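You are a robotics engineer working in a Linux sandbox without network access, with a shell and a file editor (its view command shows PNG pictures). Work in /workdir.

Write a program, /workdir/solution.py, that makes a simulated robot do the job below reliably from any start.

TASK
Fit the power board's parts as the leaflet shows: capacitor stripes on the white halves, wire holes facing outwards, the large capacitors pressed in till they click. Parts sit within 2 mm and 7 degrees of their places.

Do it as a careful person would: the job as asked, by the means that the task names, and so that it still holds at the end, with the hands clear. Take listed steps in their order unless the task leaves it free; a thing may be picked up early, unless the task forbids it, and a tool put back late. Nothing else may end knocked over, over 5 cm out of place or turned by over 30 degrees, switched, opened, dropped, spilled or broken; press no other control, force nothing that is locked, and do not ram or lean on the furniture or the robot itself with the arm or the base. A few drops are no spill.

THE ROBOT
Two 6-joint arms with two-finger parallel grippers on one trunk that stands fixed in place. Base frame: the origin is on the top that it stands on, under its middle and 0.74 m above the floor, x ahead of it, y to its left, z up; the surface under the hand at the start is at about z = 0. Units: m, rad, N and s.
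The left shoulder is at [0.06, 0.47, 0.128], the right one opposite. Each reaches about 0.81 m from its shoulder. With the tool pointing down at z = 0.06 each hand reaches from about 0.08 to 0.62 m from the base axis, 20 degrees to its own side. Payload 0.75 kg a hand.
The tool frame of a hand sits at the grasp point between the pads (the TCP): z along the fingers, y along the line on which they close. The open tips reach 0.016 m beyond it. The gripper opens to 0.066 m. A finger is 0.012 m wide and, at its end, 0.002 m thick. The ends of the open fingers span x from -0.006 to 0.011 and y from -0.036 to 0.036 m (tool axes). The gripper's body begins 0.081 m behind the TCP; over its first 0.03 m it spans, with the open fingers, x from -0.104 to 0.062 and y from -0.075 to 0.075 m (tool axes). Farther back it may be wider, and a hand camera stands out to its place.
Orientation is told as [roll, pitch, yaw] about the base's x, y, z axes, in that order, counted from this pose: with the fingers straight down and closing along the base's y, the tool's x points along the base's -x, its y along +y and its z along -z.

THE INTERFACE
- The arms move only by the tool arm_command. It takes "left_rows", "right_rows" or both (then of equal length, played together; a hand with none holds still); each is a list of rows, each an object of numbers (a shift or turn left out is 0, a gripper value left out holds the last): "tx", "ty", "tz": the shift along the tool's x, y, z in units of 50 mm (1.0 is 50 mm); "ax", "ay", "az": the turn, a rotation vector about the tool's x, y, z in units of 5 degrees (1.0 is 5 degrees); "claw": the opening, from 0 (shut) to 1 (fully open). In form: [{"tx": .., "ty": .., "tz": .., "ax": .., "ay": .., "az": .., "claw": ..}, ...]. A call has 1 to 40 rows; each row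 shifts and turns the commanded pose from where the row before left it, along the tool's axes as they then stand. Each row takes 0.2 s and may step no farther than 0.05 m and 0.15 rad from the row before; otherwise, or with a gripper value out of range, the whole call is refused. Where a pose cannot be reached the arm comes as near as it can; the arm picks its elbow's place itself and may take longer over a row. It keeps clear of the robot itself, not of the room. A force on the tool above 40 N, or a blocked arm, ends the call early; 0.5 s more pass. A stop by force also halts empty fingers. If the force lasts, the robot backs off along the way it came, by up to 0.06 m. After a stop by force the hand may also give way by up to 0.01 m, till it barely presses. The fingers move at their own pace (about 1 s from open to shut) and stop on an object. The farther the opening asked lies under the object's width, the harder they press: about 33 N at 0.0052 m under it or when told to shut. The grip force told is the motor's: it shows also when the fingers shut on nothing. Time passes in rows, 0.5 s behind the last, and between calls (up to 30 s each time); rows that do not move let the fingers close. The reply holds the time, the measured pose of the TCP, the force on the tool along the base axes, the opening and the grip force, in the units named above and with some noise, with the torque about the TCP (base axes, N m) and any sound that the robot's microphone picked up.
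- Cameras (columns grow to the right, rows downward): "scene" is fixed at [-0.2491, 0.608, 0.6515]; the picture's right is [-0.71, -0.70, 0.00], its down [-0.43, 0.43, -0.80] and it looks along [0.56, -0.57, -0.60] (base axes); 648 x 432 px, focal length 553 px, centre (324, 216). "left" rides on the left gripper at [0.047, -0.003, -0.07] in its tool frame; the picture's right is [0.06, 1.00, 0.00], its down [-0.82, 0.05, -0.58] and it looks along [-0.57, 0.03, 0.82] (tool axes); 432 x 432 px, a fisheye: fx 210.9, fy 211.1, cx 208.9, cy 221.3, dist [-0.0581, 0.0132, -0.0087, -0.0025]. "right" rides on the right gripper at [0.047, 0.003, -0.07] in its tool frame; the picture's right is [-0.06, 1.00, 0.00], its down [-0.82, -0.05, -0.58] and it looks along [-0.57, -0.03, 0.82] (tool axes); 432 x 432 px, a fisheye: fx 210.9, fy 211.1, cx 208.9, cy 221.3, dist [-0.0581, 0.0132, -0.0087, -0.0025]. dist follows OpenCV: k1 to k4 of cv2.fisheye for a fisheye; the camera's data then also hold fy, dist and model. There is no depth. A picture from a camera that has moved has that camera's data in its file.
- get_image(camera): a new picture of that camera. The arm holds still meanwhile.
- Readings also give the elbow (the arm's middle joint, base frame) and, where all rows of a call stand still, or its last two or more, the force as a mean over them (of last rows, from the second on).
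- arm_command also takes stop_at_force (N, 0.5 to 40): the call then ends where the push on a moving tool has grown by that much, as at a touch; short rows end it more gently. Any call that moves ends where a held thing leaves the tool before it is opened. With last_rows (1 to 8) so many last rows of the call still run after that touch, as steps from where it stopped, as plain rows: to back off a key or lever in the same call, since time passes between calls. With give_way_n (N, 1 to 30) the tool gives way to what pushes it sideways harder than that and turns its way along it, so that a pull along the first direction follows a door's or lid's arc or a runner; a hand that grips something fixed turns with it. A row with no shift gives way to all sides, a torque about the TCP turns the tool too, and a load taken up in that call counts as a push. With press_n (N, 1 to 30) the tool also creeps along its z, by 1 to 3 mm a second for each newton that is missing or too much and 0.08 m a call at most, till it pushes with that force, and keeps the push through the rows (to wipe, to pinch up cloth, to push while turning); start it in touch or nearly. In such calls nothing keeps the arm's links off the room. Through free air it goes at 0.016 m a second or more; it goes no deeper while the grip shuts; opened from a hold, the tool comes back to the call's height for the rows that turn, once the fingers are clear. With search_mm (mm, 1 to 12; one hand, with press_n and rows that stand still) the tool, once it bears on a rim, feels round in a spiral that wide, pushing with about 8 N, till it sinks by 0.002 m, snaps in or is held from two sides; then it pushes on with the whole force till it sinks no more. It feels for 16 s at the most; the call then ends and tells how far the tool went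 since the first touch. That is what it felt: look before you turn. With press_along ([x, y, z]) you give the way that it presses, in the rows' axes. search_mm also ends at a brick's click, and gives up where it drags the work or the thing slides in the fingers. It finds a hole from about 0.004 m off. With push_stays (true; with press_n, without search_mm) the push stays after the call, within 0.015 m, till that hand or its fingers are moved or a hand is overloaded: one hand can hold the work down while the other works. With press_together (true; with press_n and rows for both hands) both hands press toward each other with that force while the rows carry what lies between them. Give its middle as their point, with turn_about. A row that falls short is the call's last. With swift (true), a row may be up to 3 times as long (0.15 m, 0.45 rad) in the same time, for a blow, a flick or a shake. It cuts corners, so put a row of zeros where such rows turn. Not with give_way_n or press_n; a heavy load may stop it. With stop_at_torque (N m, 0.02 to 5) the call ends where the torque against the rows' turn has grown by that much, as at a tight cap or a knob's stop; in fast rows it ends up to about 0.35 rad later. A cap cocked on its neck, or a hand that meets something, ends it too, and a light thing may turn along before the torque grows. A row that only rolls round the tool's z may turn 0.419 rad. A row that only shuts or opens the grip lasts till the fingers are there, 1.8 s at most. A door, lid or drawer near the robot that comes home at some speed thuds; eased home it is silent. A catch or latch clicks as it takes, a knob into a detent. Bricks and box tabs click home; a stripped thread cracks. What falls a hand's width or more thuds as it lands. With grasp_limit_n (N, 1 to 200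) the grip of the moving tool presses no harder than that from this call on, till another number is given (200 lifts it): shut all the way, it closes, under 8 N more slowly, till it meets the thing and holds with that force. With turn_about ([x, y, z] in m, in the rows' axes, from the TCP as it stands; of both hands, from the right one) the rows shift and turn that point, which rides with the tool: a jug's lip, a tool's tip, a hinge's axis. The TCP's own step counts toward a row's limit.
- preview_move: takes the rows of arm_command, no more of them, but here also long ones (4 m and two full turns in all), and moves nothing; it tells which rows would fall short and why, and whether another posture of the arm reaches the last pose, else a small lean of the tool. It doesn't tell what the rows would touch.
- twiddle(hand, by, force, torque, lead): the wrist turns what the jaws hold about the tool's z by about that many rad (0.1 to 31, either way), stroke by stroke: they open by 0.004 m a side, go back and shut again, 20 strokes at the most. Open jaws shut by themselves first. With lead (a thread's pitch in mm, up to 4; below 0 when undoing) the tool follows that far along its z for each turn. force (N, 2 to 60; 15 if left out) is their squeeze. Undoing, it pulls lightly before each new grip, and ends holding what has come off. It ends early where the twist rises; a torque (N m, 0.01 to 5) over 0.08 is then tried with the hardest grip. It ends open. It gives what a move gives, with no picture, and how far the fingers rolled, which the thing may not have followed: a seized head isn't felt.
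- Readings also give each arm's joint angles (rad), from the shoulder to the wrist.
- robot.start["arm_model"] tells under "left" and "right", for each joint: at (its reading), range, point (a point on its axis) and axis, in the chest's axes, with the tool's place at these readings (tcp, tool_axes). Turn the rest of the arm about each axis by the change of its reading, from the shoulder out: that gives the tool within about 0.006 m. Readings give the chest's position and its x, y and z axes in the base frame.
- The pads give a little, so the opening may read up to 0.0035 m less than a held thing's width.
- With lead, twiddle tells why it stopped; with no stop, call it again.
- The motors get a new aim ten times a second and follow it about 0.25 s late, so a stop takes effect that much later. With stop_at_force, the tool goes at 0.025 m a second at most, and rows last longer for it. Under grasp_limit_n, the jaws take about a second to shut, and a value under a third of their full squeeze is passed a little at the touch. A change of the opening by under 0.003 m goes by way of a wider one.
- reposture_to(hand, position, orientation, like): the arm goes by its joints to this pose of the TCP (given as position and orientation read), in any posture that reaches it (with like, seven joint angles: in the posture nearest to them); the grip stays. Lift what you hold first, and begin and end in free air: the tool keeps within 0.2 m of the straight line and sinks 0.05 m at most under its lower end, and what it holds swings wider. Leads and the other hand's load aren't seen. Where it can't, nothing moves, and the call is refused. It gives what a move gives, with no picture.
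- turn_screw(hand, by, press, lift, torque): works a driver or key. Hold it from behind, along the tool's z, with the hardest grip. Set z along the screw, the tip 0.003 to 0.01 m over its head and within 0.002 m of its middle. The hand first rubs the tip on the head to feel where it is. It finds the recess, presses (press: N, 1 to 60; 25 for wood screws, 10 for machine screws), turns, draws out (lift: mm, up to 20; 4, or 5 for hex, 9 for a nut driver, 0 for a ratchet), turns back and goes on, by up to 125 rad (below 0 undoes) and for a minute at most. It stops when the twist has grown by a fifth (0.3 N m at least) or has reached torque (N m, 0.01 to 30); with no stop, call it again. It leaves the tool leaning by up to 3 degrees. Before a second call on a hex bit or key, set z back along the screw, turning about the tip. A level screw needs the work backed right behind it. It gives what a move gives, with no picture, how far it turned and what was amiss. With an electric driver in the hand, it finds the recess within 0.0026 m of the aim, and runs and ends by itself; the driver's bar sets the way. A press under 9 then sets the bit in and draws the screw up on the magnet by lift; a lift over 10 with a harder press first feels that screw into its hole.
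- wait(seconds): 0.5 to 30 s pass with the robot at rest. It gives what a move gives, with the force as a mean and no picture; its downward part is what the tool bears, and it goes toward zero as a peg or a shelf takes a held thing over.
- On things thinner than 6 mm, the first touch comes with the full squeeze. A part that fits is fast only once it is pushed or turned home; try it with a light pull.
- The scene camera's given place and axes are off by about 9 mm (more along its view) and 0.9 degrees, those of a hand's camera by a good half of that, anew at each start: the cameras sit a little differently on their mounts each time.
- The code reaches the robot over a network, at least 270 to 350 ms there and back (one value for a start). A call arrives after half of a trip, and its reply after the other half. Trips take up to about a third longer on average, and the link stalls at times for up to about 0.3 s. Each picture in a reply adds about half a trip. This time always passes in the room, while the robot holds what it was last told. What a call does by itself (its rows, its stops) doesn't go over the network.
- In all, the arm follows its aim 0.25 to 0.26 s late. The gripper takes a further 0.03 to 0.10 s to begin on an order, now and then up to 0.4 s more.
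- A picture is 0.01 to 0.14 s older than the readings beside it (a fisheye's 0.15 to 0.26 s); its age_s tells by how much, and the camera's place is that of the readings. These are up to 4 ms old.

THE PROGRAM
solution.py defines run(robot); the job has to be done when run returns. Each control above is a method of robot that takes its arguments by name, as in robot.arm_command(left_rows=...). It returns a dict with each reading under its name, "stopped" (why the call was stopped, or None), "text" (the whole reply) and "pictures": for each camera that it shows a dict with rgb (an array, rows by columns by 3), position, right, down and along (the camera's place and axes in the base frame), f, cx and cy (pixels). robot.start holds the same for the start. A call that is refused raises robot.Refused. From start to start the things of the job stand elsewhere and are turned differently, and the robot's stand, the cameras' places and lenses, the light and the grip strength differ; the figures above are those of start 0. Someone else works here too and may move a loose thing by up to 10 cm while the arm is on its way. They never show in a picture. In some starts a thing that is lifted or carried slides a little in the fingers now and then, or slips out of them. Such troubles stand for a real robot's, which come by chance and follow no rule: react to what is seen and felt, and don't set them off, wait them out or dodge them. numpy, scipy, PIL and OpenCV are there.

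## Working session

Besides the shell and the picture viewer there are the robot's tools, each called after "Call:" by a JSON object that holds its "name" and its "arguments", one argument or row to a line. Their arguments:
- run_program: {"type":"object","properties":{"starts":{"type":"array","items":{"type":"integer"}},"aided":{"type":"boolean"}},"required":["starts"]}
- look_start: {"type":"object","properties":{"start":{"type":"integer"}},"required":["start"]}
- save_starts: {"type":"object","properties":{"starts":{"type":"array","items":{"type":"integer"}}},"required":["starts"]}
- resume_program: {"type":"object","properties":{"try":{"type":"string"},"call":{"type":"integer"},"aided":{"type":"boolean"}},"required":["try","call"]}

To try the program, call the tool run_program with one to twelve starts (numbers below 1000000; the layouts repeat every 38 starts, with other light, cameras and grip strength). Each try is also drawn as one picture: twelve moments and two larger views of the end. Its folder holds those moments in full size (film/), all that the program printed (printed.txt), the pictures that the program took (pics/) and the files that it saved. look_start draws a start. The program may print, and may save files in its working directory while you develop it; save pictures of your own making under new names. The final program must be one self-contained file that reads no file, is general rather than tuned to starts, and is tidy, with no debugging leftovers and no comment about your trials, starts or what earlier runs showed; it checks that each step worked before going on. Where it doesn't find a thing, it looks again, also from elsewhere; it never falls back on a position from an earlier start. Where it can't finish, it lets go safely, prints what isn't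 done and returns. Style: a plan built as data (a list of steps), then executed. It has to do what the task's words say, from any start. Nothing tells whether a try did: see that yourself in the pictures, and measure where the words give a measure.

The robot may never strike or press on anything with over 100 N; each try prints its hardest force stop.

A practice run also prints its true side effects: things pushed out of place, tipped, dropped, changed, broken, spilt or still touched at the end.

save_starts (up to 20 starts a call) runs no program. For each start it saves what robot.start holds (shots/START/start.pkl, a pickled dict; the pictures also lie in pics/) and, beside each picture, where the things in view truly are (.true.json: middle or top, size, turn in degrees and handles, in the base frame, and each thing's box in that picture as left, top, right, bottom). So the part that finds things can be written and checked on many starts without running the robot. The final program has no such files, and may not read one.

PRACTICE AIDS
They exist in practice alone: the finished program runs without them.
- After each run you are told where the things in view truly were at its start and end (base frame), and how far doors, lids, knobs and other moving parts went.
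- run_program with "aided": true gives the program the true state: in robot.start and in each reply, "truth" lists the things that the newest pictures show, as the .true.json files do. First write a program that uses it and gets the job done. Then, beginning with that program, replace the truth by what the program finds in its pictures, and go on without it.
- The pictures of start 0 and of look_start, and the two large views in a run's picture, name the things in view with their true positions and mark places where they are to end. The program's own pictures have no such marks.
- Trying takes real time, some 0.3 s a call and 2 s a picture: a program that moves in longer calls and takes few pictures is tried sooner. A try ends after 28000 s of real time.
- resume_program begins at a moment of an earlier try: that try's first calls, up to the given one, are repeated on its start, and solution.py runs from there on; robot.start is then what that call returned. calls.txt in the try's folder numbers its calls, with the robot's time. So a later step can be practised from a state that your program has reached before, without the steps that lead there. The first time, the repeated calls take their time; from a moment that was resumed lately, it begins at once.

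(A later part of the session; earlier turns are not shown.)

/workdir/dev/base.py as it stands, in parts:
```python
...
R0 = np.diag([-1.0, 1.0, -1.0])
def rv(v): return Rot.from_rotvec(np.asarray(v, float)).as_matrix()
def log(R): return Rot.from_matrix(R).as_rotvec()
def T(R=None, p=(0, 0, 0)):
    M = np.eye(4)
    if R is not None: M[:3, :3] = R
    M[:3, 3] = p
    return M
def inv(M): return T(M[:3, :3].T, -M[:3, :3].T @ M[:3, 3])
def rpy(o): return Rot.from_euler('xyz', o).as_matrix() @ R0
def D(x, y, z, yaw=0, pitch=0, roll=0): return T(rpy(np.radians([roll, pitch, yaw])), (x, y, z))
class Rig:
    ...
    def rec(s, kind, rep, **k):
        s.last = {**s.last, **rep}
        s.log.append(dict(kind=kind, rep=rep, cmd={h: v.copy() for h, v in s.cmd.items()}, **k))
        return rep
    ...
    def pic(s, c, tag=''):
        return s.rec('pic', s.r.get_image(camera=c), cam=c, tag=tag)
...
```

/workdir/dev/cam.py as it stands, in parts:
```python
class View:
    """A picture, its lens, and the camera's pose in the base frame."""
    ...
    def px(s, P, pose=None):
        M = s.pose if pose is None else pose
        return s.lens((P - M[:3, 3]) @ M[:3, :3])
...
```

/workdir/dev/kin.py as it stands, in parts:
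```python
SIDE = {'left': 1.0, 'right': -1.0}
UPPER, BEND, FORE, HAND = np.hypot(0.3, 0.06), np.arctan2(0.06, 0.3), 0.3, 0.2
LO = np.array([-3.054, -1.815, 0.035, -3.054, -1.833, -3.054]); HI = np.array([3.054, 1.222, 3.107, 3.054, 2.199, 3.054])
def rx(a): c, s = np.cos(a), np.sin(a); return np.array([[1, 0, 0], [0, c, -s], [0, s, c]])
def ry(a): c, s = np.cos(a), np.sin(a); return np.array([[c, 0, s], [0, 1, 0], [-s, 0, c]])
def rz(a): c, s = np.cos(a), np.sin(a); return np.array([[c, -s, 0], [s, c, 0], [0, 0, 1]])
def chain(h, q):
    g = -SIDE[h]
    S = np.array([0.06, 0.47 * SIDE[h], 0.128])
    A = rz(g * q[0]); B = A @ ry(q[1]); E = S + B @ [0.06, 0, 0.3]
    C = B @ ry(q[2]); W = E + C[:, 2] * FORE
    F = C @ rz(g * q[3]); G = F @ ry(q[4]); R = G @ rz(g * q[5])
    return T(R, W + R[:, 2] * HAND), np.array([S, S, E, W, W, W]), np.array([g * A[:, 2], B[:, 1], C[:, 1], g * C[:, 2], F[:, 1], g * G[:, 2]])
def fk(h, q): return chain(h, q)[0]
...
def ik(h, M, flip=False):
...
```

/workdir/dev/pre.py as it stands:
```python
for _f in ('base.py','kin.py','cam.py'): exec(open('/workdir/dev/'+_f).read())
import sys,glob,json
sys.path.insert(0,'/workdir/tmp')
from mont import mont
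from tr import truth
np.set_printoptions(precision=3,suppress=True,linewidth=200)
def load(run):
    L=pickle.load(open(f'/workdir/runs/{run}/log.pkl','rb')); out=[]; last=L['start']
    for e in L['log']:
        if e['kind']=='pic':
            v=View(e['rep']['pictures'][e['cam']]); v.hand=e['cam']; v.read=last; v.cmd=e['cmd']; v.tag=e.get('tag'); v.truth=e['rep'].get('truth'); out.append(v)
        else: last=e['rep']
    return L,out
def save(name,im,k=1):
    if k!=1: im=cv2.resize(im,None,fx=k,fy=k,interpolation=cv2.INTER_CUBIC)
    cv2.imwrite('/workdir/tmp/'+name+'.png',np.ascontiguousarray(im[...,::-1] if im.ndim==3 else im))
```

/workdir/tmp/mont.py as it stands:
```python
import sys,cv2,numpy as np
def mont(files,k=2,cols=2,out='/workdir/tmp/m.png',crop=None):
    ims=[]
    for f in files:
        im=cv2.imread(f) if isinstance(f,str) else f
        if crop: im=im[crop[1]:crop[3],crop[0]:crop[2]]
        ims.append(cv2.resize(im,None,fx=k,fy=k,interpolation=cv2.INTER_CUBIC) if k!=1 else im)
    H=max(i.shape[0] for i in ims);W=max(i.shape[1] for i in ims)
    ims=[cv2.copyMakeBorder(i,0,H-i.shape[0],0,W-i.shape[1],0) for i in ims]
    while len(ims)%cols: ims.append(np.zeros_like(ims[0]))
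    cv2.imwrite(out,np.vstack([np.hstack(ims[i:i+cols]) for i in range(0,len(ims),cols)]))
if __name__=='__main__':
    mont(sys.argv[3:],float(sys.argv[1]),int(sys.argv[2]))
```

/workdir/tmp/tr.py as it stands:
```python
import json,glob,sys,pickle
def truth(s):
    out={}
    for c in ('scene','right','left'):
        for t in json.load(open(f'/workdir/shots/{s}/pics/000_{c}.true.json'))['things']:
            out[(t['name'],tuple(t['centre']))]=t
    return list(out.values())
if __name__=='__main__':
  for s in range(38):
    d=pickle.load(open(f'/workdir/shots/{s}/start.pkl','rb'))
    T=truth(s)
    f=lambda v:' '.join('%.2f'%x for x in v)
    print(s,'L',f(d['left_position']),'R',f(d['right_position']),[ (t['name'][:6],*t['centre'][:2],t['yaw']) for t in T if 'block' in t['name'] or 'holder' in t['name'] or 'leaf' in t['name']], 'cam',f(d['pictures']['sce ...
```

```bash
cd /workdir/dev; cat > t6.py <<'E'
exec(open('pre.py').read())
from scipy.optimize import least_squares
H0,obs=pickle.load(open('../tmp/reg2.pkl','rb'))
def at(c,L): return [(c[0]+a,c[1]+b,0) for a,b in L]
H=np.array(at((-70,32),[(-12.5,-10),(-12.5,10),(12.5,-5),(12.5,5)])+at((-16,40),[(-5,0),(5,0)])+at((26,40),[(-5,0),(5,0)])+at((72,42),[(-13.4,0),(-5.45,-4),(0,-4),(5.45,-4),(13.4,0)])+at((-26,-4),[(-5,0),(5,0)])+at((12,0),[(0,3.75),(0,-3.75)])+at((48,0),[(0,3.75),(0,-3.75)])+at((82,0),[(-3.8,0),(3.8,0)])+at((-72,-14),[(-11.1,0),(11.1,0)])+at((-80,-52),[(-7.62,0),(0,0),(7.62,0)])+at((-38,-52),[(-7.62,0),(0,0),(7.62,0)])+sum([at((x,-42),[(-3.78,11),(3.78,11),(0,-11)]) for x in (2,38,74)],[]))/1e3
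def pnp(v,pose,P,uv):
    f=lambda x:(v.px(P,pose@T(rv(x[:3]),x[3:]))-uv).ravel()
    r=least_squares(f,np.zeros(6),loss='soft_l1',f_scale=0.2,x_scale=[1,1,1,.1,.1,.1]); return pose@T(rv(r.x[:3]),r.x[3:]),r.fun.reshape(-1,2)
data={}
for run,h in (('008_start9','right'),('008_start10','left')):
    L,V=load(run); st=L['start']; p=st['pictures'][h]
    m=st['arm_model'][h]; Cn=inv(T(np.array(m['tool_axes']).T,np.array(m['tcp'])+[0,0,.128]))@View(p).told
    print(h,'mount',Cn[:3,3]*1e3,Cn[:3,:3].T.ravel(),p['f'],p['fy'],p['cx'],p['cy'],p['dist'])
    D_=[];rs=[]
    for r,i,pose,ok,uv in obs:
        if r!=run: continue
        v=V[i]; pose,res=pnp(v,pose,H[ok],uv); rs.append(res)
        q=ik(h,v.told@inv(Cn)); qc=ik(h,v.cmd[h])
        D_.append(dict(v=v,pose=pose,ok=ok,uv=uv,q=q,qc=qc,qp=ik(h,V[i-1].cmd[h]) if i else qc))
    print(np.sqrt((np.vstack(rs)**2).mean()),np.median(np.abs(np.vstack(rs))))
    data[h]=(Cn,D_)
B0=T(rz(-np.pi/2),(0.275,-0.02,0.022))
def grav(h,q):
    M,P,A=chain(h,q); masses=[(.8,(P[1]+P[2])/2,1),(.7,P[2]*.5+P[3]*.5,2),(.9,P[3]*.55+M[:3,3]*.45,5)]
    tau=np.zeros(6)
    for m,c,n in masses:
        for j in range(n+1): tau[j]+=np.cross(c-P[j],[0,0,-9.81*m])@A[j]
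    return tau
for h,(Cn,D_) in data.items():
  for d in D_: d['tau']=grav(h,d['q'])
  for terms in (['off'],['off','grav'],['off','grav','sgn'],['off','grav','dir'],['off','grav','sgn','dir'],['off','grav','sgn','dir','gain'],['off','grav','sgn','dir','lag']):
    def model(x,d):
        q=d['q'].copy(); X=x[12:].reshape(-1,6)
        for t,c in zip(terms,X):
            q+=c*{'off':1,'grav':d['tau'],'sgn':np.tanh(d['tau']/0.03),'dir':np.sign(d['qc']-d['qp']),'gain':d['q'],'lag':(d['qc']-d['q'])*100}[t]
        return inv(B0@T(rv(x[:3]),x[3:6]))@fk(h,q)@Cn@T(rv(x[6:9]),x[9:12])
    def f(x): return np.concatenate([(d['v'].px(H[d['ok']],model(x,d))-d['uv']).ravel()*.3 for d in D_]+[x[:2]*3000,x[2:3]*1000,x[3:5]*2000,x[5:]*10])
    r=least_squares(f,np.zeros(12+6*len(terms)),loss='soft_l1')
    E=np.array([np.r_[((M:=model(r.x,d))@inv(Cn))[:3,3]-(d['pose']@inv(Cn))[:3,3],log(M[:3,:3]@d['pose'][:3,:3].T)] for d in D_])*1e3
    print(h,terms,'rms tcp mm/mrad',np.sqrt((E**2).mean(0)))
    if len(terms) in (1,4): print(np.round(r.x.reshape(-1,6)*1e3,1))
pickle.dump((H,data),open('../tmp/reg3.pkl','wb'))
E
time python3 t6.py
```

```text
right mount [ 46.931   2.265 -68.027] [-0.059  0.998 -0.002 -0.817 -0.049 -0.575 -0.574 -0.033  0.818] 210.9 211.1 208.9 221.3 [-0.058  0.013 -0.009 -0.003]
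0.13436886358134875 0.06930102986666498
left mount [ 46.945  -3.291 -69.932] [ 0.061  0.998 -0.    -0.816  0.05  -0.575 -0.574  0.035  0.818] 210.9 211.1 208.9 221.3 [-0.058  0.013 -0.009 -0.003]
0.11574535544564983 0.059255115434737604
right ['off'] rms tcp mm/mrad [0.48  1.052 0.563 9.263 3.369 1.852]
[[  0.    0.    0.8   1.6   0.1   0.7]
 [ -8.9 -12.    9.9  -4.8   2.7  -4. ]
 [  8.7 -10.3   2.1 -14.9  -5.4  15. ]]
right ['off', 'grav'] rms tcp mm/mrad [0.35  0.967 0.59  8.551 2.414 1.837]
right ['off', 'grav', 'sgn'] rms tcp mm/mrad [0.346 0.957 0.588 8.435 2.399 1.814]
right ['off', 'grav', 'dir'] rms tcp mm/mrad [0.326 0.963 0.565 8.406 2.356 1.701]
right ['off', 'grav', 'sgn', 'dir'] rms tcp mm/mrad [0.327 0.949 0.562 8.24  2.387 1.682]
[[  0.   -0.    0.7   0.7   0.1  -1.2]
 [ -8.3 -12.   10.5  -4.8   2.6  -3.7]
 [  9.4   0.2   1.4 -14.8  -5.   15.5]
 [ -0.   -0.7  -1.4  -0.3   2.6  -0. ]
 [  0.    0.2   1.4   0.4   0.1  -0. ]
 [ -0.1   0.1   0.4   0.3   0.1  -0.4]]
right ['off', 'grav', 'sgn', 'dir', 'gain'] rms tcp mm/mrad [0.374 0.925 0.551 8.212 2.421 1.705]
right ['off', 'grav', 'sgn', 'dir', 'lag'] rms tcp mm/mrad [0.324 0.949 0.59  8.453 2.425 1.599]
left ['off'] rms tcp mm/mrad [0.611 0.427 0.246 4.087 5.17  1.571]
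[[ 0.   0.  -0.2  1.3  0.4  1.1]
 [-4.  -1.2  9.2 -1.5  0.7 -2.2]
 [ 4.3  0.2 -2.3 -4.7 -0.4 -8. ]]
left ['off', 'grav'] rms tcp mm/mrad [0.581 0.424 0.249 4.099 4.605 1.564]
left ['off', 'grav', 'sgn'] rms tcp mm/mrad [0.587 0.437 0.25  4.19  4.653 1.565]
left ['off', 'grav', 'dir'] rms tcp mm/mrad [0.596 0.435 0.23  4.319 4.515 1.516]
left ['off', 'grav', 'sgn', 'dir'] rms tcp mm/mrad [0.603 0.449 0.235 4.425 4.524 1.538]
[[ 0.   0.  -0.1  0.5  0.3  1.7]
 [-3.9 -1.4  9.  -1.4  0.4 -1.6]
 [ 3.9 -5.9 -1.  -4.6 -1.1 -8. ]
 [-0.   0.8  1.3  5.9  0.7  0. ]
 [ 0.  -5.9 -1.  -0.3 -0.1  0. ]
 [ 0.1 -0.3 -0.2 -0.1  0.4  0.4]]
left ['off', 'grav', 'sgn', 'dir', 'gain'] rms tcp mm/mrad [0.556 0.461 0.252 4.382 4.126 1.428]
left ['off', 'grav', 'sgn', 'dir', 'lag'] rms tcp mm/mrad [0.571 0.465 0.302 4.537 4.235 1.548]
real	0m14.091s
user	0m24.153s
sys	0m0.144s
```

```bash
cd /workdir/dev; cat > t7.py <<'E'
exec(open('pre.py').read())
from scipy.optimize import least_squares
H,data=pickle.load(open('../tmp/reg3.pkl','rb'))
B0=T(rz(-np.pi/2),(0.275,-0.02,0.022))
f_=lambda v,p=1:' '.join(f'{x:6.{p}f}' for x in v)
for h,(Cn,D_) in data.items():
    def dq(x,d): return ik(h,B0@T(rv(x[:3]),x[3:6])@d['pose']@inv(Cn@T(rv(x[6:9]),x[9:12])))-d['q']
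    def f(x):
        out=[]
        for d in D_:
            M=inv(B0@T(rv(x[:3]),x[3:6]))@fk(h,d['q']+x[12:18]+x[18:24]*d['tau'])@Cn@T(rv(x[6:9]),x[9:12])
            E=inv(d['pose'])@M
            out.append(np.r_[E[:3,3]*1e3,log(E[:3,:3])*200])
        return np.concatenate(out+[x[:3]*100,x[3:5]*1000,x[5:]*10])
    r=least_squares(f,np.zeros(24),loss='soft_l1');x=r.x
    print(h);print(np.round(x.reshape(-1,6)*1e3,1))
    for d in D_: print('%2d'%len(d['ok']),f_(dq(x,d)*1e3),'| q',f_(d['q'][1:],2),'| tau',f_(d['tau'][1:5],2),'|',f_((d['qc']-d['qp'])[:5],2))
E
time python3 t7.py
```

```text
right
[[ 10.    2.    2.8   0.6  -0.2   0.6]
 [ -9.5 -13.3  10.2  -4.4   2.9  -4.4]
 [ 10.7  -1.7   2.4 -15.9  -5.1  15.9]
 [  0.   -0.6  -1.2  -4.6  -0.3   0. ]]
31   13.3   -6.4    1.4  -25.0   -8.3   25.6 | q   0.10   2.02  -0.20   0.57   1.28 | tau   5.25   3.51   0.07   0.34 |   0.00   0.00   0.00   0.00   0.00
24    9.2   -2.7   -7.5  -14.3   -0.3   14.2 | q   0.49   1.32  -0.08   1.48   0.90 | tau   7.27   3.46   0.07  -0.12 |   0.13   0.41  -0.71   0.11   0.92
25    8.5   -5.5   -4.6  -12.5   -1.0   13.9 | q   0.26   1.54   0.05   1.10   0.77 | tau   6.44   3.77  -0.03   0.19 |  -0.05  -0.26   0.23   0.14  -0.39
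30    8.2   -7.1   -3.1  -12.7   -2.2   12.7 | q   0.36   1.48   0.00   1.15   0.24 | tau   6.83   3.68  -0.00   0.12 |   0.02   0.12  -0.08  -0.06   0.06
20   12.5   -5.6   -3.7  -17.1   -2.6   17.6 | q   0.51   1.20   0.14   1.71  -0.42 | tau   7.34   3.42  -0.11  -0.22 |  -0.40   0.16  -0.28   0.13   0.56
34   10.5   -5.6   -3.7  -17.6   -2.6   15.5 | q   0.58   1.20  -0.43   1.49  -0.24 | tau   7.72   3.51   0.32  -0.11 |   0.42   0.07   0.01  -0.56  -0.24
21   12.2   -5.9   -1.9  -17.7   -4.3   16.5 | q   0.35   1.38  -0.08   1.48  -1.08 | tau   6.69   3.59   0.06  -0.05 |  -0.31  -0.25   0.17   0.35   0.01
23    9.4   -2.0   -7.2  -14.5   -0.1   10.9 | q   0.14   1.72  -0.50   1.33  -0.87 | tau   5.49   3.52   0.35  -0.06 |   0.41  -0.21   0.35  -0.41  -0.15
22    9.8   -7.2   -1.5  -13.7   -6.0   14.4 | q   0.63   0.99  -0.07   1.84  -1.58 | tau   7.83   3.42   0.05  -0.25 |  -0.36   0.51  -0.72   0.43   0.50
37   12.4   -5.9    0.1  -24.5   -6.4   22.8 | q   0.40   1.54  -0.52   1.00  -1.36 | tau   6.98   3.62   0.31   0.11 |   0.47   0.12  -0.03  -0.58   0.02
25   10.9   -9.0    2.7  -19.7   -8.9   18.6 | q   0.54   1.23  -0.48   1.25  -1.63 | tau   7.76   3.73   0.34   0.08 |   0.53  -0.03   0.08  -0.80  -0.25
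31   11.2   -7.4    0.3  -18.4   -6.2   17.5 | q   0.54   1.22  -0.46   1.43  -1.60 | tau   7.62   3.59   0.34  -0.05 |  -0.06  -0.04   0.02   0.02   0.17
28   12.4   -7.0   -0.1  -16.7   -8.6   18.1 | q   0.26   1.79   0.42   0.90  -2.16 | tau   6.07   3.44  -0.23   0.11 |  -0.37  -0.28   0.56   0.87  -0.53
31   10.4   -6.9   -2.8  -15.5   -5.9   15.9 | q   0.64   1.06  -0.12   1.58  -1.79 | tau   8.00   3.54   0.09  -0.11 |   0.33   0.41  -0.74  -0.54   0.68
15    9.2   -2.1   -7.8  -12.8    0.6   12.7 | q   0.47   1.27   0.16   1.40  -2.08 | tau   7.33   3.63  -0.12  -0.00 |  -0.41  -0.20   0.22   0.28  -0.18
19   10.2   -6.2   -0.3  -13.3   -6.6   12.4 | q   0.29   1.50   0.19   1.25  -1.49 | tau   6.49   3.68  -0.14   0.08 |  -0.00  -0.17   0.22   0.03  -0.16
19    9.1   -5.9   -3.3  -13.6   -3.6   14.7 | q   0.56   0.97  -0.03   1.79  -1.15 | tau   7.66   3.53   0.02  -0.15 |   0.25   0.30  -0.54  -0.22   0.56
29   10.4   -6.3   -1.8  -14.3   -5.6   14.4 | q   0.60   1.11   0.14   1.61  -1.18 | tau   7.79   3.51  -0.11  -0.14 |  -0.12   0.04   0.13   0.17  -0.19
26   10.3   -5.2   -1.9  -16.4   -4.2   15.7 | q   0.22   1.67  -0.45   1.24  -0.15 | tau   5.98   3.52   0.31  -0.02 |   0.33  -0.40   0.57  -0.59  -0.37
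34   12.6   -7.2   -3.6  -18.9   -3.4   18.9 | q   0.72   0.90   0.28   1.74  -0.10 | tau   8.26   3.50  -0.21  -0.17 |  -0.32   0.51  -0.77   0.73   0.50
25   11.8   -5.3   -1.4  -18.3   -5.4   18.4 | q   0.27   1.69  -0.07   1.18   0.58 | tau   6.12   3.41   0.05   0.00 |   0.23  -0.47   0.80  -0.35  -0.58
23   11.9  -14.0   11.3  -16.7  -14.2   15.5 | q   0.59   0.93   0.05   2.03   0.56 | tau   7.62   3.36  -0.04  -0.32 |   0.00   0.34  -0.76   0.12   0.86
28   11.9   -6.8    0.3  -16.3   -7.0   17.6 | q   0.23   1.77   0.29   1.11   0.59 | tau   5.88   3.40  -0.18   0.02 |  -0.23  -0.37   0.83   0.24  -0.93
22    9.4   -9.3    4.1  -15.1  -10.7   15.9 | q   0.40   1.37  -0.19   1.55   1.45 | tau   6.86   3.47   0.15  -0.14 |   0.45   0.19  -0.41  -0.48   0.45
23   12.9   -6.0   -0.5  -21.3   -6.7   22.0 | q   0.20   1.78  -0.06   0.94   1.41 | tau   5.89   3.54   0.04   0.17 |  -0.10  -0.22   0.43   0.14  -0.62
23    9.8   -6.3   -1.1  -12.0   -5.0   14.7 | q   0.50   1.40   0.61   1.19   1.12 | tau   7.42   3.56  -0.40  -0.01 |  -0.39   0.32  -0.39   0.66   0.26
33    8.5   -6.9   -0.6  -11.6   -6.1   10.6 | q   0.14   1.77   0.02   0.78   2.10 | tau   5.81   3.82  -0.01   0.35 |   0.22  -0.38   0.38  -0.60  -0.42
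27   11.7   -4.2   -5.4  -16.4   -2.5   18.6 | q   0.32   1.33   0.16   1.34   2.03 | tau   6.78   3.79  -0.13   0.12 |   0.05   0.22  -0.47   0.15   0.57
25   10.1   -3.3   -6.4  -14.9   -1.5   15.9 | q   0.43   1.25   0.43   1.25   1.63 | tau   7.37   3.83  -0.31   0.14 |  -0.20   0.21  -0.32   0.33   0.34
29   10.2   -5.6   -4.6  -16.0   -4.4   15.2 | q   0.73   0.84   0.21   1.46   2.15 | tau   8.57   3.77  -0.16   0.09 |   0.09   0.30  -0.43  -0.22   0.22
27   10.9   -6.2   -1.1  -16.7   -6.6   17.0 | q   0.18   1.62  -0.12   1.10   2.19 | tau   5.99   3.78   0.08   0.19 |   0.19  -0.58   0.81  -0.32  -0.38
32   11.6   -6.0   -3.5  -15.9   -3.9   17.5 | q   0.61   1.02   0.29   1.71   1.50 | tau   7.85   3.51  -0.23  -0.16 |  -0.27   0.45  -0.60   0.41   0.62
32   11.2   -7.5   -0.0  -17.1   -5.9   17.0 | q   0.49   1.25  -0.00   1.46   1.37 | tau   7.38   3.57   0.00  -0.05 |   0.09  -0.15   0.24  -0.30  -0.26
left
[[-2.3  9.  -1.5  1.   0.4 -3.3]
 [ 0.1  0.2 10.7 -1.8  1.2 -1.9]
 [ 3.8  4.5 -3.2 -4.1 -4.7 -8.5]
 [-0.   0.2  1.1  3.  -3.2  0. ]]
22    4.3    7.1    0.3   -4.8   -5.6   -7.8 | q   0.48   1.36   0.11   1.18   1.11 | tau   7.42   3.65  -0.08   0.10 |   0.01   0.10  -0.04  -0.04  -0.14Traceback (most recent call last):
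  File "/workdir/dev/t7.py", line 17, in <module>
    for d in D_: print('%2d'%len(d['ok']),f_(dq(x,d)*1e3),'| q',f_(d['q'][1:],2),'| tau',f_(d['tau'][1:5],2),'|',f_((d['qc']-d['qp'])[:5],2))
                                             ~~^^^^^
  File "/workdir/dev/t7.py", line 7, in dq
    def dq(x,d): return ik(h,B0@T(rv(x[:3]),x[3:6])@d['pose']@inv(Cn@T(rv(x[6:9]),x[9:12])))-d['q']
                        ~~~~~~~~~~~~~~~~~~~~~~~~~~~~~~~~~~~~~~~~~~~~~~~~~~~~~~~~~~~~~~~~~~~~^~~~~~~
TypeError: unsupported operand type(s) for -: 'NoneType' and 'float'

real	0m3.294s
user	0m3.374s
sys	0m0.096s
```

```bash
cd /workdir/dev; cat > t7.py <<'E'
exec(open('pre.py').read())
from scipy.optimize import least_squares
H,data=pickle.load(open('../tmp/reg3.pkl','rb'))
B0=T(rz(-np.pi/2),(0.275,-0.02,0.022))
def fkx(h,q,X):
    g = -SIDE[h]; S = np.array([0.06, 0.47 * SIDE[h], 0.128])
    A = rz(g * q[0])@rv(X[0]); B = A @ ry(q[1])@rv(X[1]); E = S + B @ (np.array([0.06, 0, 0.3])+X[5])
    C = B @ ry(q[2])@rv(X[2]); W = E + C@([0,0,FORE]+X[6])
    F = C @ rz(g * q[3])@rv(X[3]); G = F @ ry(q[4])@rv(X[4]); R = G @ rz(g * q[5])
    return T(R, W + R[:, 2] * HAND+G@X[7])
for h,(Cn,D_) in data.items():
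  for terms in (['off'],['off','grav'],['off','grav','sgn'],['off','grav','dir'],['off','grav','lag'],['off','grav','gain'],['off','grav','geo'],['off','grav','sgn','dir','gain','geo']):
    tt=[t for t in terms if t!='geo']
    def model(x,d):
        q=d['q'].copy(); X=x[12:].reshape(-1,6)
        for t,c in zip(tt,X):
            q+=c*{'off':1,'grav':d['tau'],'sgn':np.tanh(d['tau']/0.03),'dir':np.sign(d['qc']-d['qp']),'gain':d['q'],'lag':(d['qc']-d['q'])*100}[t]
        F=fkx(h,q,x[-24:].reshape(8,3)) if 'geo' in terms else fk(h,q)
        return inv(B0@T(rv(x[:3]),x[3:6]))@F@Cn@T(rv(x[6:9]),x[9:12])
    def f(x): return np.concatenate([(d['v'].px(H[d['ok']],model(x,d))-d['uv']).ravel()*3 for d in D_]+[x[:3]*50,x[3:6]*500,x[6:]*50])
    r=least_squares(f,np.zeros(12+6*len(tt)+24*('geo' in terms)),loss='soft_l1')
    E=np.array([np.r_[((M:=model(r.x,d))@inv(Cn))[:3,3]-(d['pose']@inv(Cn))[:3,3],log(M[:3,:3]@d['pose'][:3,:3].T)] for d in D_])*1e3
    n=sum(2*len(d['ok']) for d in D_)
    print(h,terms,'px %.3f'%np.sqrt((r.fun[:n]**2).mean()/9),'rms tcp mm/mrad',np.sqrt((E**2).mean(0)))
    if len(terms) in (1,2,6): print(np.round(r.x.reshape(-1,6)*1e3,1))
E
time python3 t7.py
```

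```text
right ['off'] px 0.187 rms tcp mm/mrad [0.275 0.315 0.286 2.633 1.786 0.875]
[[  9.5   2.1   5.9   1.8  -0.3   1.4]
 [ -8.8 -12.3   7.3  -4.7   2.7  -4.1]
 [  9.5 -12.    3.1 -15.3  -5.1  14.6]]
right ['off', 'grav'] px 0.183 rms tcp mm/mrad [0.289 0.307 0.288 2.479 1.967 0.885]
[[  8.9   0.9   6.    2.   -0.4   1.7]
 [ -9.  -12.3   7.2  -4.7   3.2  -4.8]
 [  9.4 -10.2   1.9 -15.3  -4.5  14.5]
 [  0.   -0.1   0.3  -3.2  -4.2   0. ]]
right ['off', 'grav', 'sgn'] px 0.183 rms tcp mm/mrad [0.286 0.306 0.291 2.47  1.971 0.872]
right ['off', 'grav', 'dir'] px 0.178 rms tcp mm/mrad [0.285 0.304 0.282 2.46  1.996 1.04 ]
right ['off', 'grav', 'lag'] px 0.180 rms tcp mm/mrad [0.289 0.292 0.284 2.438 1.969 0.829]
right ['off', 'grav', 'gain'] px 0.179 rms tcp mm/mrad [0.286 0.354 0.289 2.81  1.978 0.893]
right ['off', 'grav', 'geo'] px 0.178 rms tcp mm/mrad [0.283 0.313 0.288 2.689 1.904 0.906]
right ['off', 'grav', 'sgn', 'dir', 'gain', 'geo'] px 0.171 rms tcp mm/mrad [0.314 0.325 0.303 2.775 2.148 0.937]
[[ 9.6  1.4  6.1 -0.4  0.5  1.4]
 [-8.3 -9.6  4.  -5.   1.7 -2.4]
 [ 6.5  2.2  2.2 -5.3 -2.3  9.2]
 [ 0.  -3.2  1.6 -2.5 -5.5 -0. ]
 [-0.   2.2  2.2  0.1  0.2  0. ]
 [ 0.1  0.1  0.2  0.3  0.1 -0.4]
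 [-5.1  8.  -6.   0.7 -0.3 -0.3]
 [ 0.2  2.2  6.5 -1.4  2.2  0.5]
 [-1.9  2.2 -5.3  1.1 -2.3 -5.3]
 [-0.6 -2.3  9.2  0.4  0.   1.9]
 [ 0.9  0.   2.   0.7  0.2 -2.9]]
left ['off'] px 0.190 rms tcp mm/mrad [0.462 0.342 0.246 2.803 3.132 0.785]
[[ 3.2  1.6 -2.3  2.3  0.9  1.1]
 [-2.8 -0.3 11.  -1.7  0.7 -1.8]
 [ 4.3 -0.5 -2.7 -4.8 -3.5 -8.3]]
left ['off', 'grav'] px 0.182 rms tcp mm/mrad [0.471 0.357 0.281 2.868 3.329 0.786]
[[ 1.9  4.6 -2.   2.2  0.8 -1.6]
 [-2.7  0.  11.  -1.8  0.3 -1.2]
 [ 4.3  5.7 -9.4 -4.8 -4.4 -8.1]
 [ 0.  -0.3  1.8  3.5  1.6  0. ]]
left ['off', 'grav', 'sgn'] px 0.181 rms tcp mm/mrad [0.461 0.353 0.284 2.834 3.299 0.784]
left ['off', 'grav', 'dir'] px 0.176 rms tcp mm/mrad [0.465 0.347 0.257 2.79  3.226 0.802]
left ['off', 'grav', 'lag'] px 0.170 rms tcp mm/mrad [0.429 0.291 0.257 2.162 3.141 0.84 ]
left ['off', 'grav', 'gain'] px 0.179 rms tcp mm/mrad [0.452 0.3   0.263 2.314 3.219 0.655]
left ['off', 'grav', 'geo'] px 0.168 rms tcp mm/mrad [0.431 0.295 0.267 2.344 3.054 0.796]
left ['off', 'grav', 'sgn', 'dir', 'gain', 'geo'] px 0.160 rms tcp mm/mrad [0.387 0.261 0.235 2.095 2.757 0.721]
[[ 2.7  2.7 -1.7  4.3  0.9 -0.8]
 [-0.9  1.4  9.  -1.9  0.3 -0.8]
 [ 0.7 -0.7 -1.9 -1.7 -1.4 -5.8]
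 [-0.  -0.7  3.5 17.8 -3.7  0. ]
 [ 0.  -0.7 -1.9  0.1  0.1 -0. ]
 [ 0.  -0.2  0.  -0.   0.1  0.1]
 [-2.4  1.3  0.  12.8 -0.8 -0.2]
 [ 1.5 -0.7 -0.7  1.9 -0.7 -2.6]
 [ 4.  -1.9  1.7 -2.7 -1.4  1.7]
 [ 0.7 -1.4  5.8  3.7 -0.3 -0.2]
 [ 0.1 -0.3  0.4 -0.5 -0.2 -0.8]]
real	0m24.678s
user	0m40.230s
sys	0m0.084s
```

```bash
cd /workdir/dev
sed -i 's/np.hypot(0.3, 0.06), np.arctan2(0.06, 0.3), 0.3, 0.2/np.hypot(0.3, 0.05955), np.arctan2(0.05955, 0.3), 0.3, 0.19974/; s/B @ \[0.06, 0, 0.3\]/B @ [0.05955, 0, 0.3]/' kin.py
cat > e3.py <<'E'
def okq(q): return q is not None and np.all(q > LO + 0.08) and np.all(q < HI - 0.08) and q[2] > 0.3 and q[4] > 0.15
def path(g, h, Q, claw=None, hold=0, **k):
    rows = []; A = g.cmd[h]
    for q in Q:
        B = fk(h, q); rows += g.rows(A, B, 0.049, 0.149); A = B
    rows += [dict(tx=0.0) for _ in range(hold)]
    if claw is not None: rows[0]['claw'] = claw
    g.cmd[h] = A
    for i in range(0, len(rows), 40): rep = g.rec('go', g.r.arm_command(**{h + '_rows': rows[i:i + 40]}, **k), hand=h)
    return rep
def seg(h, a, b):
    P = [fk(h, a + (b - a) * t) for t in np.linspace(0, 1, 11)]
    n = int(np.ceil(max(sum(np.linalg.norm(y[:3, 3] - x[:3, 3]) for x, y in zip(P, P[1:])) / 0.042, sum(np.linalg.norm(log(x[:3, :3].T @ y[:3, :3])) for x, y in zip(P, P[1:])) / 0.135, 0.5)))
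    return [a + (b - a) * (i + 1) / n for i in range(n)]
def up(M, z): M = M.copy(); M[2, 3] = max(M[2, 3], z); return M
def jgo(g, h, B, via=0.13, **k):
    A = g.cmd[h]; Q = [ik(h, M) for M in (A, up(A, via), up(B, via), B)]; Q = [q for q in Q if q is not None]
    return path(g, h, sum((seg(h, a, b) for a, b in zip(Q, Q[1:]) if np.abs(a - b).max() > 1e-6), []), **k)
def cal(g, h):
    b = [t for t in g.r.start['truth'] if 'holder' in t['name']][0]['centre']; s = -SIDE[h]
    for yaw, pitch, roll, d, dx, dy in ((0, 10, 0, .13, 0, -.03), (30, -15, 20, .09, .02, 0), (70, 25, -20, .1, -.02, -.04), (110, -10, 15, .11, 0, .02), (150, 20, 0, .09, 0, -.04), (90, 0, -25, .14, -.03, -.02), (20, 30, 10, .08, 0, -.05)):
        R = rz(np.radians(s * yaw)) @ rpy(np.radians([roll * s, pitch, 0])); B = T(R, np.array([b[0] + dx, b[1] + s * dy, .02]) - R @ [-0.45, 0, 0.89] * d)
        if okq(ik(h, B)): jgo(g, h, up(B, .08), via=0, hold=3); g.pic(h, 'cal')
def main(g):
    home = {h: D(0.33, 0.40 * SIDE[h], 0.25) for h in SIDE}
    things = [t for t in g.r.start['truth'] if t['size'][0] < 0.05 and t['name'] not in ('clock module', 'control knob', 'blade fuse')]
    for h in SIDE: jgo(g, h, home[h])
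    for h in SIDE:
        cal(g, h)
        for t in things:
            c = np.array(t['centre'])
            if (c[1] > 0.03) != (h == 'left') or c[0] > 0.44: continue
            az = np.degrees(np.arctan2(c[1] - .47 * SIDE[h], c[0] - .06))
            for da, pitch in ((-100, -30), (0, -30), (100, -30)) if c[0] < 0.37 else ((-az - 50, -30), (-az + 40, -30)):
                R = rz(np.radians(az + da)) @ rpy(np.radians([0, pitch, 0]))
                B = T(R, [c[0], c[1], max(t['foot_top_z'][1], 0.028) + 0.03]); B[:3, 3] += rz(np.radians(az + da)) @ [0.022, 0, 0]
                if okq(ik(h, B)): jgo(g, h, B, via=0.09, hold=2); g.pic(h, (t['name'], t['centre']))
        jgo(g, h, home[h])
    for a in (0, 90, 45):
        for h in SIDE:
            s = SIDE[h]; R = rx(-s * np.radians(65 if h == 'right' else 45)) @ R0 @ rz(np.radians(90 * s * 1.0 + (a if h == 'left' else 0)))
            B = T(R, (0.22, 0.035 * s, 0.19))
            print(h, ik(h, B))
            if okq(ik(h, B)): jgo(g, h, B, hold=2, claw=1.0 if h == 'right' else 0.4)
        g.pic('right', 'hands'); g.pic('left', 'hands'); g.pic('scene', 'hands')
E
cat base.py kin.py e3.py > ../solution.py
cat > dry.py <<'E'
import sys,pickle,runpy,os
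sys.path.insert(0,'/workdir/tmp'); os.chdir('/tmp')
from tr import truth
class R:
    def __init__(s,n): s.start=pickle.load(open(f'/workdir/shots/{n}/start.pkl','rb')); s.n=0; s.start['truth']=truth(n); s.rows=0
    def __getattr__(s,k):
        def f(**a): s.n+=1; s.rows+=len(a.get('left_rows',a.get('right_rows',[]))); return dict(s.start)
        return f
for n in sys.argv[1:]:
    r=R(n)
    runpy.run_path('/workdir/solution.py')['run'](r)
    print(n,r.n,r.rows)
E
python3 dry.py 0 9
```

```text
left [ 1.07206395 -0.02816408  1.93286546  0.62932003  0.61213893 -0.90500081]
right [ 1.00861993 -0.05135325  2.1699666   1.65054485  0.50593841 -1.92211466]
left [ 1.07206395 -0.02816408  1.93286546  0.62932003  0.61213893 -2.47579714]
right [ 1.00861993 -0.05135325  2.1699666   1.65054485  0.50593841 -1.92211466]
left [ 1.07206395 -0.02816408  1.93286546  0.62932003  0.61213893 -1.69039897]
right [ 1.00861993 -0.05135325  2.1699666   1.65054485  0.50593841 -1.92211466]
0 105 877
left [ 1.07206395 -0.02816408  1.93286546  0.62932003  0.61213893 -0.90500081]
right [ 1.00861993 -0.05135325  2.1699666   1.65054485  0.50593841 -1.92211466]
left [ 1.07206395 -0.02816408  1.93286546  0.62932003  0.61213893 -2.47579714]
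right [ 1.00861993 -0.05135325  2.1699666   1.65054485  0.50593841 -1.92211466]
left [ 1.07206395 -0.02816408  1.93286546  0.62932003  0.61213893 -1.69039897]
right [ 1.00861993 -0.05135325  2.1699666   1.65054485  0.50593841 -1.92211466]
9 105 910
```

Call:
{"name": "run_program", "arguments": {
  "starts": [0,9],
  "aided": true
}}

```text
start 0: the program ran to its end; ended at 245 s after 105 calls; force stops 0; side effects: none; picture: runs/009_start0/film.png
truly, at the start (base frame, m): buzzer middle [0.272, -0.169, 0.01], turned -128.0 degrees; film capacitor middle [0.078, 0.265, 0.006], turned -108.0 degrees; screw terminal middle [0.495, 0.408, 0.006], turned -89.0 degrees; screw terminal middle [0.423, 0.254, 0.019], turned 36.0 degrees; choke middle [0.164, 0.006, 0.014], turned 80.0 degrees; small capacitor middle [0.404, -0.099, 0.008], turned 71.0 degrees; small capacitor middle [0.472, 0.095, 0.008], turned -31.0 degrees; power relay middle [0.428, -0.093, 0.016], turned -129.0 degrees; power relay middle [0.401, 0.047, 0.016], turned 122.0 degrees; power relay middle [0.485, 0.291, 0.016], turned 133.0 degrees; transformer middle [0.344, 0.443, 0.017], turned 58.0 degrees; heat sink middle [0.167, -0.287, 0.022], turned 161.0 degrees; large capacitor middle [0.312, 0.257, 0.03], turned 82.0 degrees; large capacitor middle [0.209, 0.181, 0.029], turned 27.0 degrees; power board holder middle [0.275, -0.02, 0.014], turned -90.0 degrees; wide parts block middle [0.332, 0.258, 0.006], turned -90.0 degrees
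truly, at the end (base frame, m): buzzer middle [0.272, -0.169, 0.01], turned -128.0 degrees; film capacitor middle [0.078, 0.265, 0.006], turned -108.0 degrees; screw terminal middle [0.495, 0.408, 0.006], turned -89.0 degrees; screw terminal middle [0.423, 0.254, 0.019], turned 36.0 degrees; choke middle [0.164, 0.006, 0.014], turned 80.0 degrees; small capacitor middle [0.404, -0.099, 0.008], turned 71.0 degrees; small capacitor middle [0.472, 0.095, 0.008], turned -31.0 degrees; power relay middle [0.428, -0.093, 0.016], turned -129.0 degrees; power relay middle [0.401, 0.047, 0.016], turned 122.0 degrees; power relay middle [0.485, 0.291, 0.016], turned 133.0 degrees; transformer middle [0.344, 0.443, 0.017], turned 58.0 degrees; heat sink middle [0.167, -0.287, 0.022], turned 161.0 degrees; large capacitor middle [0.312, 0.257, 0.03], turned 82.0 degrees; large capacitor middle [0.209, 0.181, 0.029], turned 27.0 degrees; power board holder middle [0.275, -0.02, 0.014], turned -90.0 degrees; narrow parts block middle [0.325, -0.215, 0.006], turned -90.0 degrees
left [ 1.07206395 -0.02816408  1.93286546  0.62932003  0.61213893 -0.90500081]
right [ 1.00861993 -0.05135325  2.1699666   1.65054485  0.50593841 -1.92211466]
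left [ 1.07206395 -0.02816408  1.93286546  0.62932003  0.61213893 -2.47579714]
right [ 1.00861993 -0.05135325  2.1699666   1.65054485  0.50593841 -1.92211466]
left [ 1.07206395 -0.02816408  1.93286546  0.62932003  0.61213893 -1.69039897]
right [ 1.00861993 -0.05135325  2.1699666   1.65054485  0.50593841 -1.92211466]

start 9: the program ran to its end; ended at 247 s after 105 calls; force stops 0; side effects: none; picture: runs/009_start9/film.png
truly, at the start (base frame, m): buzzer middle [0.449, -0.042, 0.01], turned -4.0 degrees; film capacitor middle [0.396, -0.041, 0.006], turned 56.0 degrees; screw terminal middle [0.143, -0.069, 0.006], turned 174.0 degrees; screw terminal middle [0.026, 0.274, 0.006], turned -79.0 degrees; choke middle [0.269, 0.131, 0.01], turned 179.0 degrees; small capacitor middle [0.131, -0.016, 0.008], turned -27.0 degrees; small capacitor middle [0.445, 0.111, 0.008], turned 143.0 degrees; power relay middle [0.262, -0.191, 0.023], turned 152.0 degrees; power relay middle [0.159, 0.251, 0.016], turned 46.0 degrees; power relay middle [0.081, 0.056, 0.016], turned 98.0 degrees; transformer middle [0.071, 0.119, 0.017], turned 147.0 degrees; heat sink middle [0.446, 0.038, 0.007], turned 28.0 degrees; large capacitor middle [0.445, 0.32, 0.03], turned 34.0 degrees; large capacitor middle [0.341, 0.438, 0.013], turned 51.0 degrees; power board holder middle [0.275, -0.02, 0.014], turned -90.0 degrees; wide parts block middle [0.332, 0.258, 0.006], turned -90.0 degrees
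truly, at the end (base frame, m): buzzer middle [0.449, -0.042, 0.01], turned -4.0 degrees; film capacitor middle [0.396, -0.041, 0.006], turned 56.0 degrees; screw terminal middle [0.143, -0.069, 0.006], turned 174.0 degrees; screw terminal middle [0.026, 0.274, 0.006], turned -79.0 degrees; choke middle [0.269, 0.131, 0.01], turned 179.0 degrees; small capacitor middle [0.131, -0.016, 0.008], turned -27.0 degrees; small capacitor middle [0.445, 0.111, 0.008], turned 143.0 degrees; power relay middle [0.262, -0.191, 0.023], turned 152.0 degrees; power relay middle [0.159, 0.251, 0.016], turned 46.0 degrees; power relay middle [0.081, 0.056, 0.016], turned 98.0 degrees; transformer middle [0.071, 0.119, 0.017], turned 147.0 degrees; heat sink middle [0.446, 0.038, 0.007], turned 28.0 degrees; large capacitor middle [0.445, 0.32, 0.03], turned 34.0 degrees; large capacitor middle [0.341, 0.438, 0.013], turned 51.0 degrees; power board holder middle [0.275, -0.02, 0.014], turned -90.0 degrees; narrow parts block middle [0.316, -0.189, 0.006], turned -89.0 degrees
left [ 1.07206395 -0.02816408  1.93286546  0.62932003  0.61213893 -0.90500081]
right [ 1.00861993 -0.05135325  2.1699666   1.65054485  0.50593841 -1.92211466]
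left [ 1.07206395 -0.02816408  1.93286546  0.62932003  0.61213893 -2.47579714]
right [ 1.00861993 -0.05135325  2.1699666   1.65054485  0.50593841 -1.92211466]
left [ 1.07206395 -0.02816408  1.93286546  0.62932003  0.61213893 -1.69039897]
right [ 1.00861993 -0.05135325  2.1699666   1.65054485  0.50593841 -1.92211466]
```

```bash
cd /workdir/dev; cat >> pre.py <<'E'
def crop(v,c,half=0.035,n=300,pose=None):
    M=v.pose if pose is None else pose
    c=np.array(c,float); z=c-M[:3,3]; z/=np.linalg.norm(z)
    x=np.cross(z,[0,0,1.]) if abs(z[2])<0.97 else M[:3,0]-z*(z@M[:3,0]); x/=np.linalg.norm(x); y=np.cross(z,x)
    a,b=np.meshgrid(*[np.linspace(-half,half,n)]*2)
    uv=v.px(c+a[...,None]*x+b[...,None]*y,M).astype(np.float32)
    return cv2.remap(v.rgb,uv[...,0],uv[...,1],cv2.INTER_CUBIC)
E
cat > t8.py <<'E'
exec(open('pre.py').read())
V=load('009_start0')[1]+load('009_start9')[1]
W=sorted([v for v in V if isinstance(v.tag,tuple)],key=lambda v:v.tag[0])
print(len(W))
ims=[(np.clip(crop(v,v.tag[1],.036,300)/255.,0,1)**.75*255).astype(np.uint8)[...,::-1] for v in W]
mont(ims[:30],1,6,'/workdir/tmp/m.png'); mont(ims[30:],1,6,'/workdir/tmp/m1.png')
mont([(np.clip(v.rgb/255.,0,1)**.6*255).astype(np.uint8)[...,::-1] for v in V if v.tag=='hands' and v.hand!='scene'][:6],1.4,3,'/workdir/tmp/m2.png')
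E
python3 t8.py
```

```text
58
```

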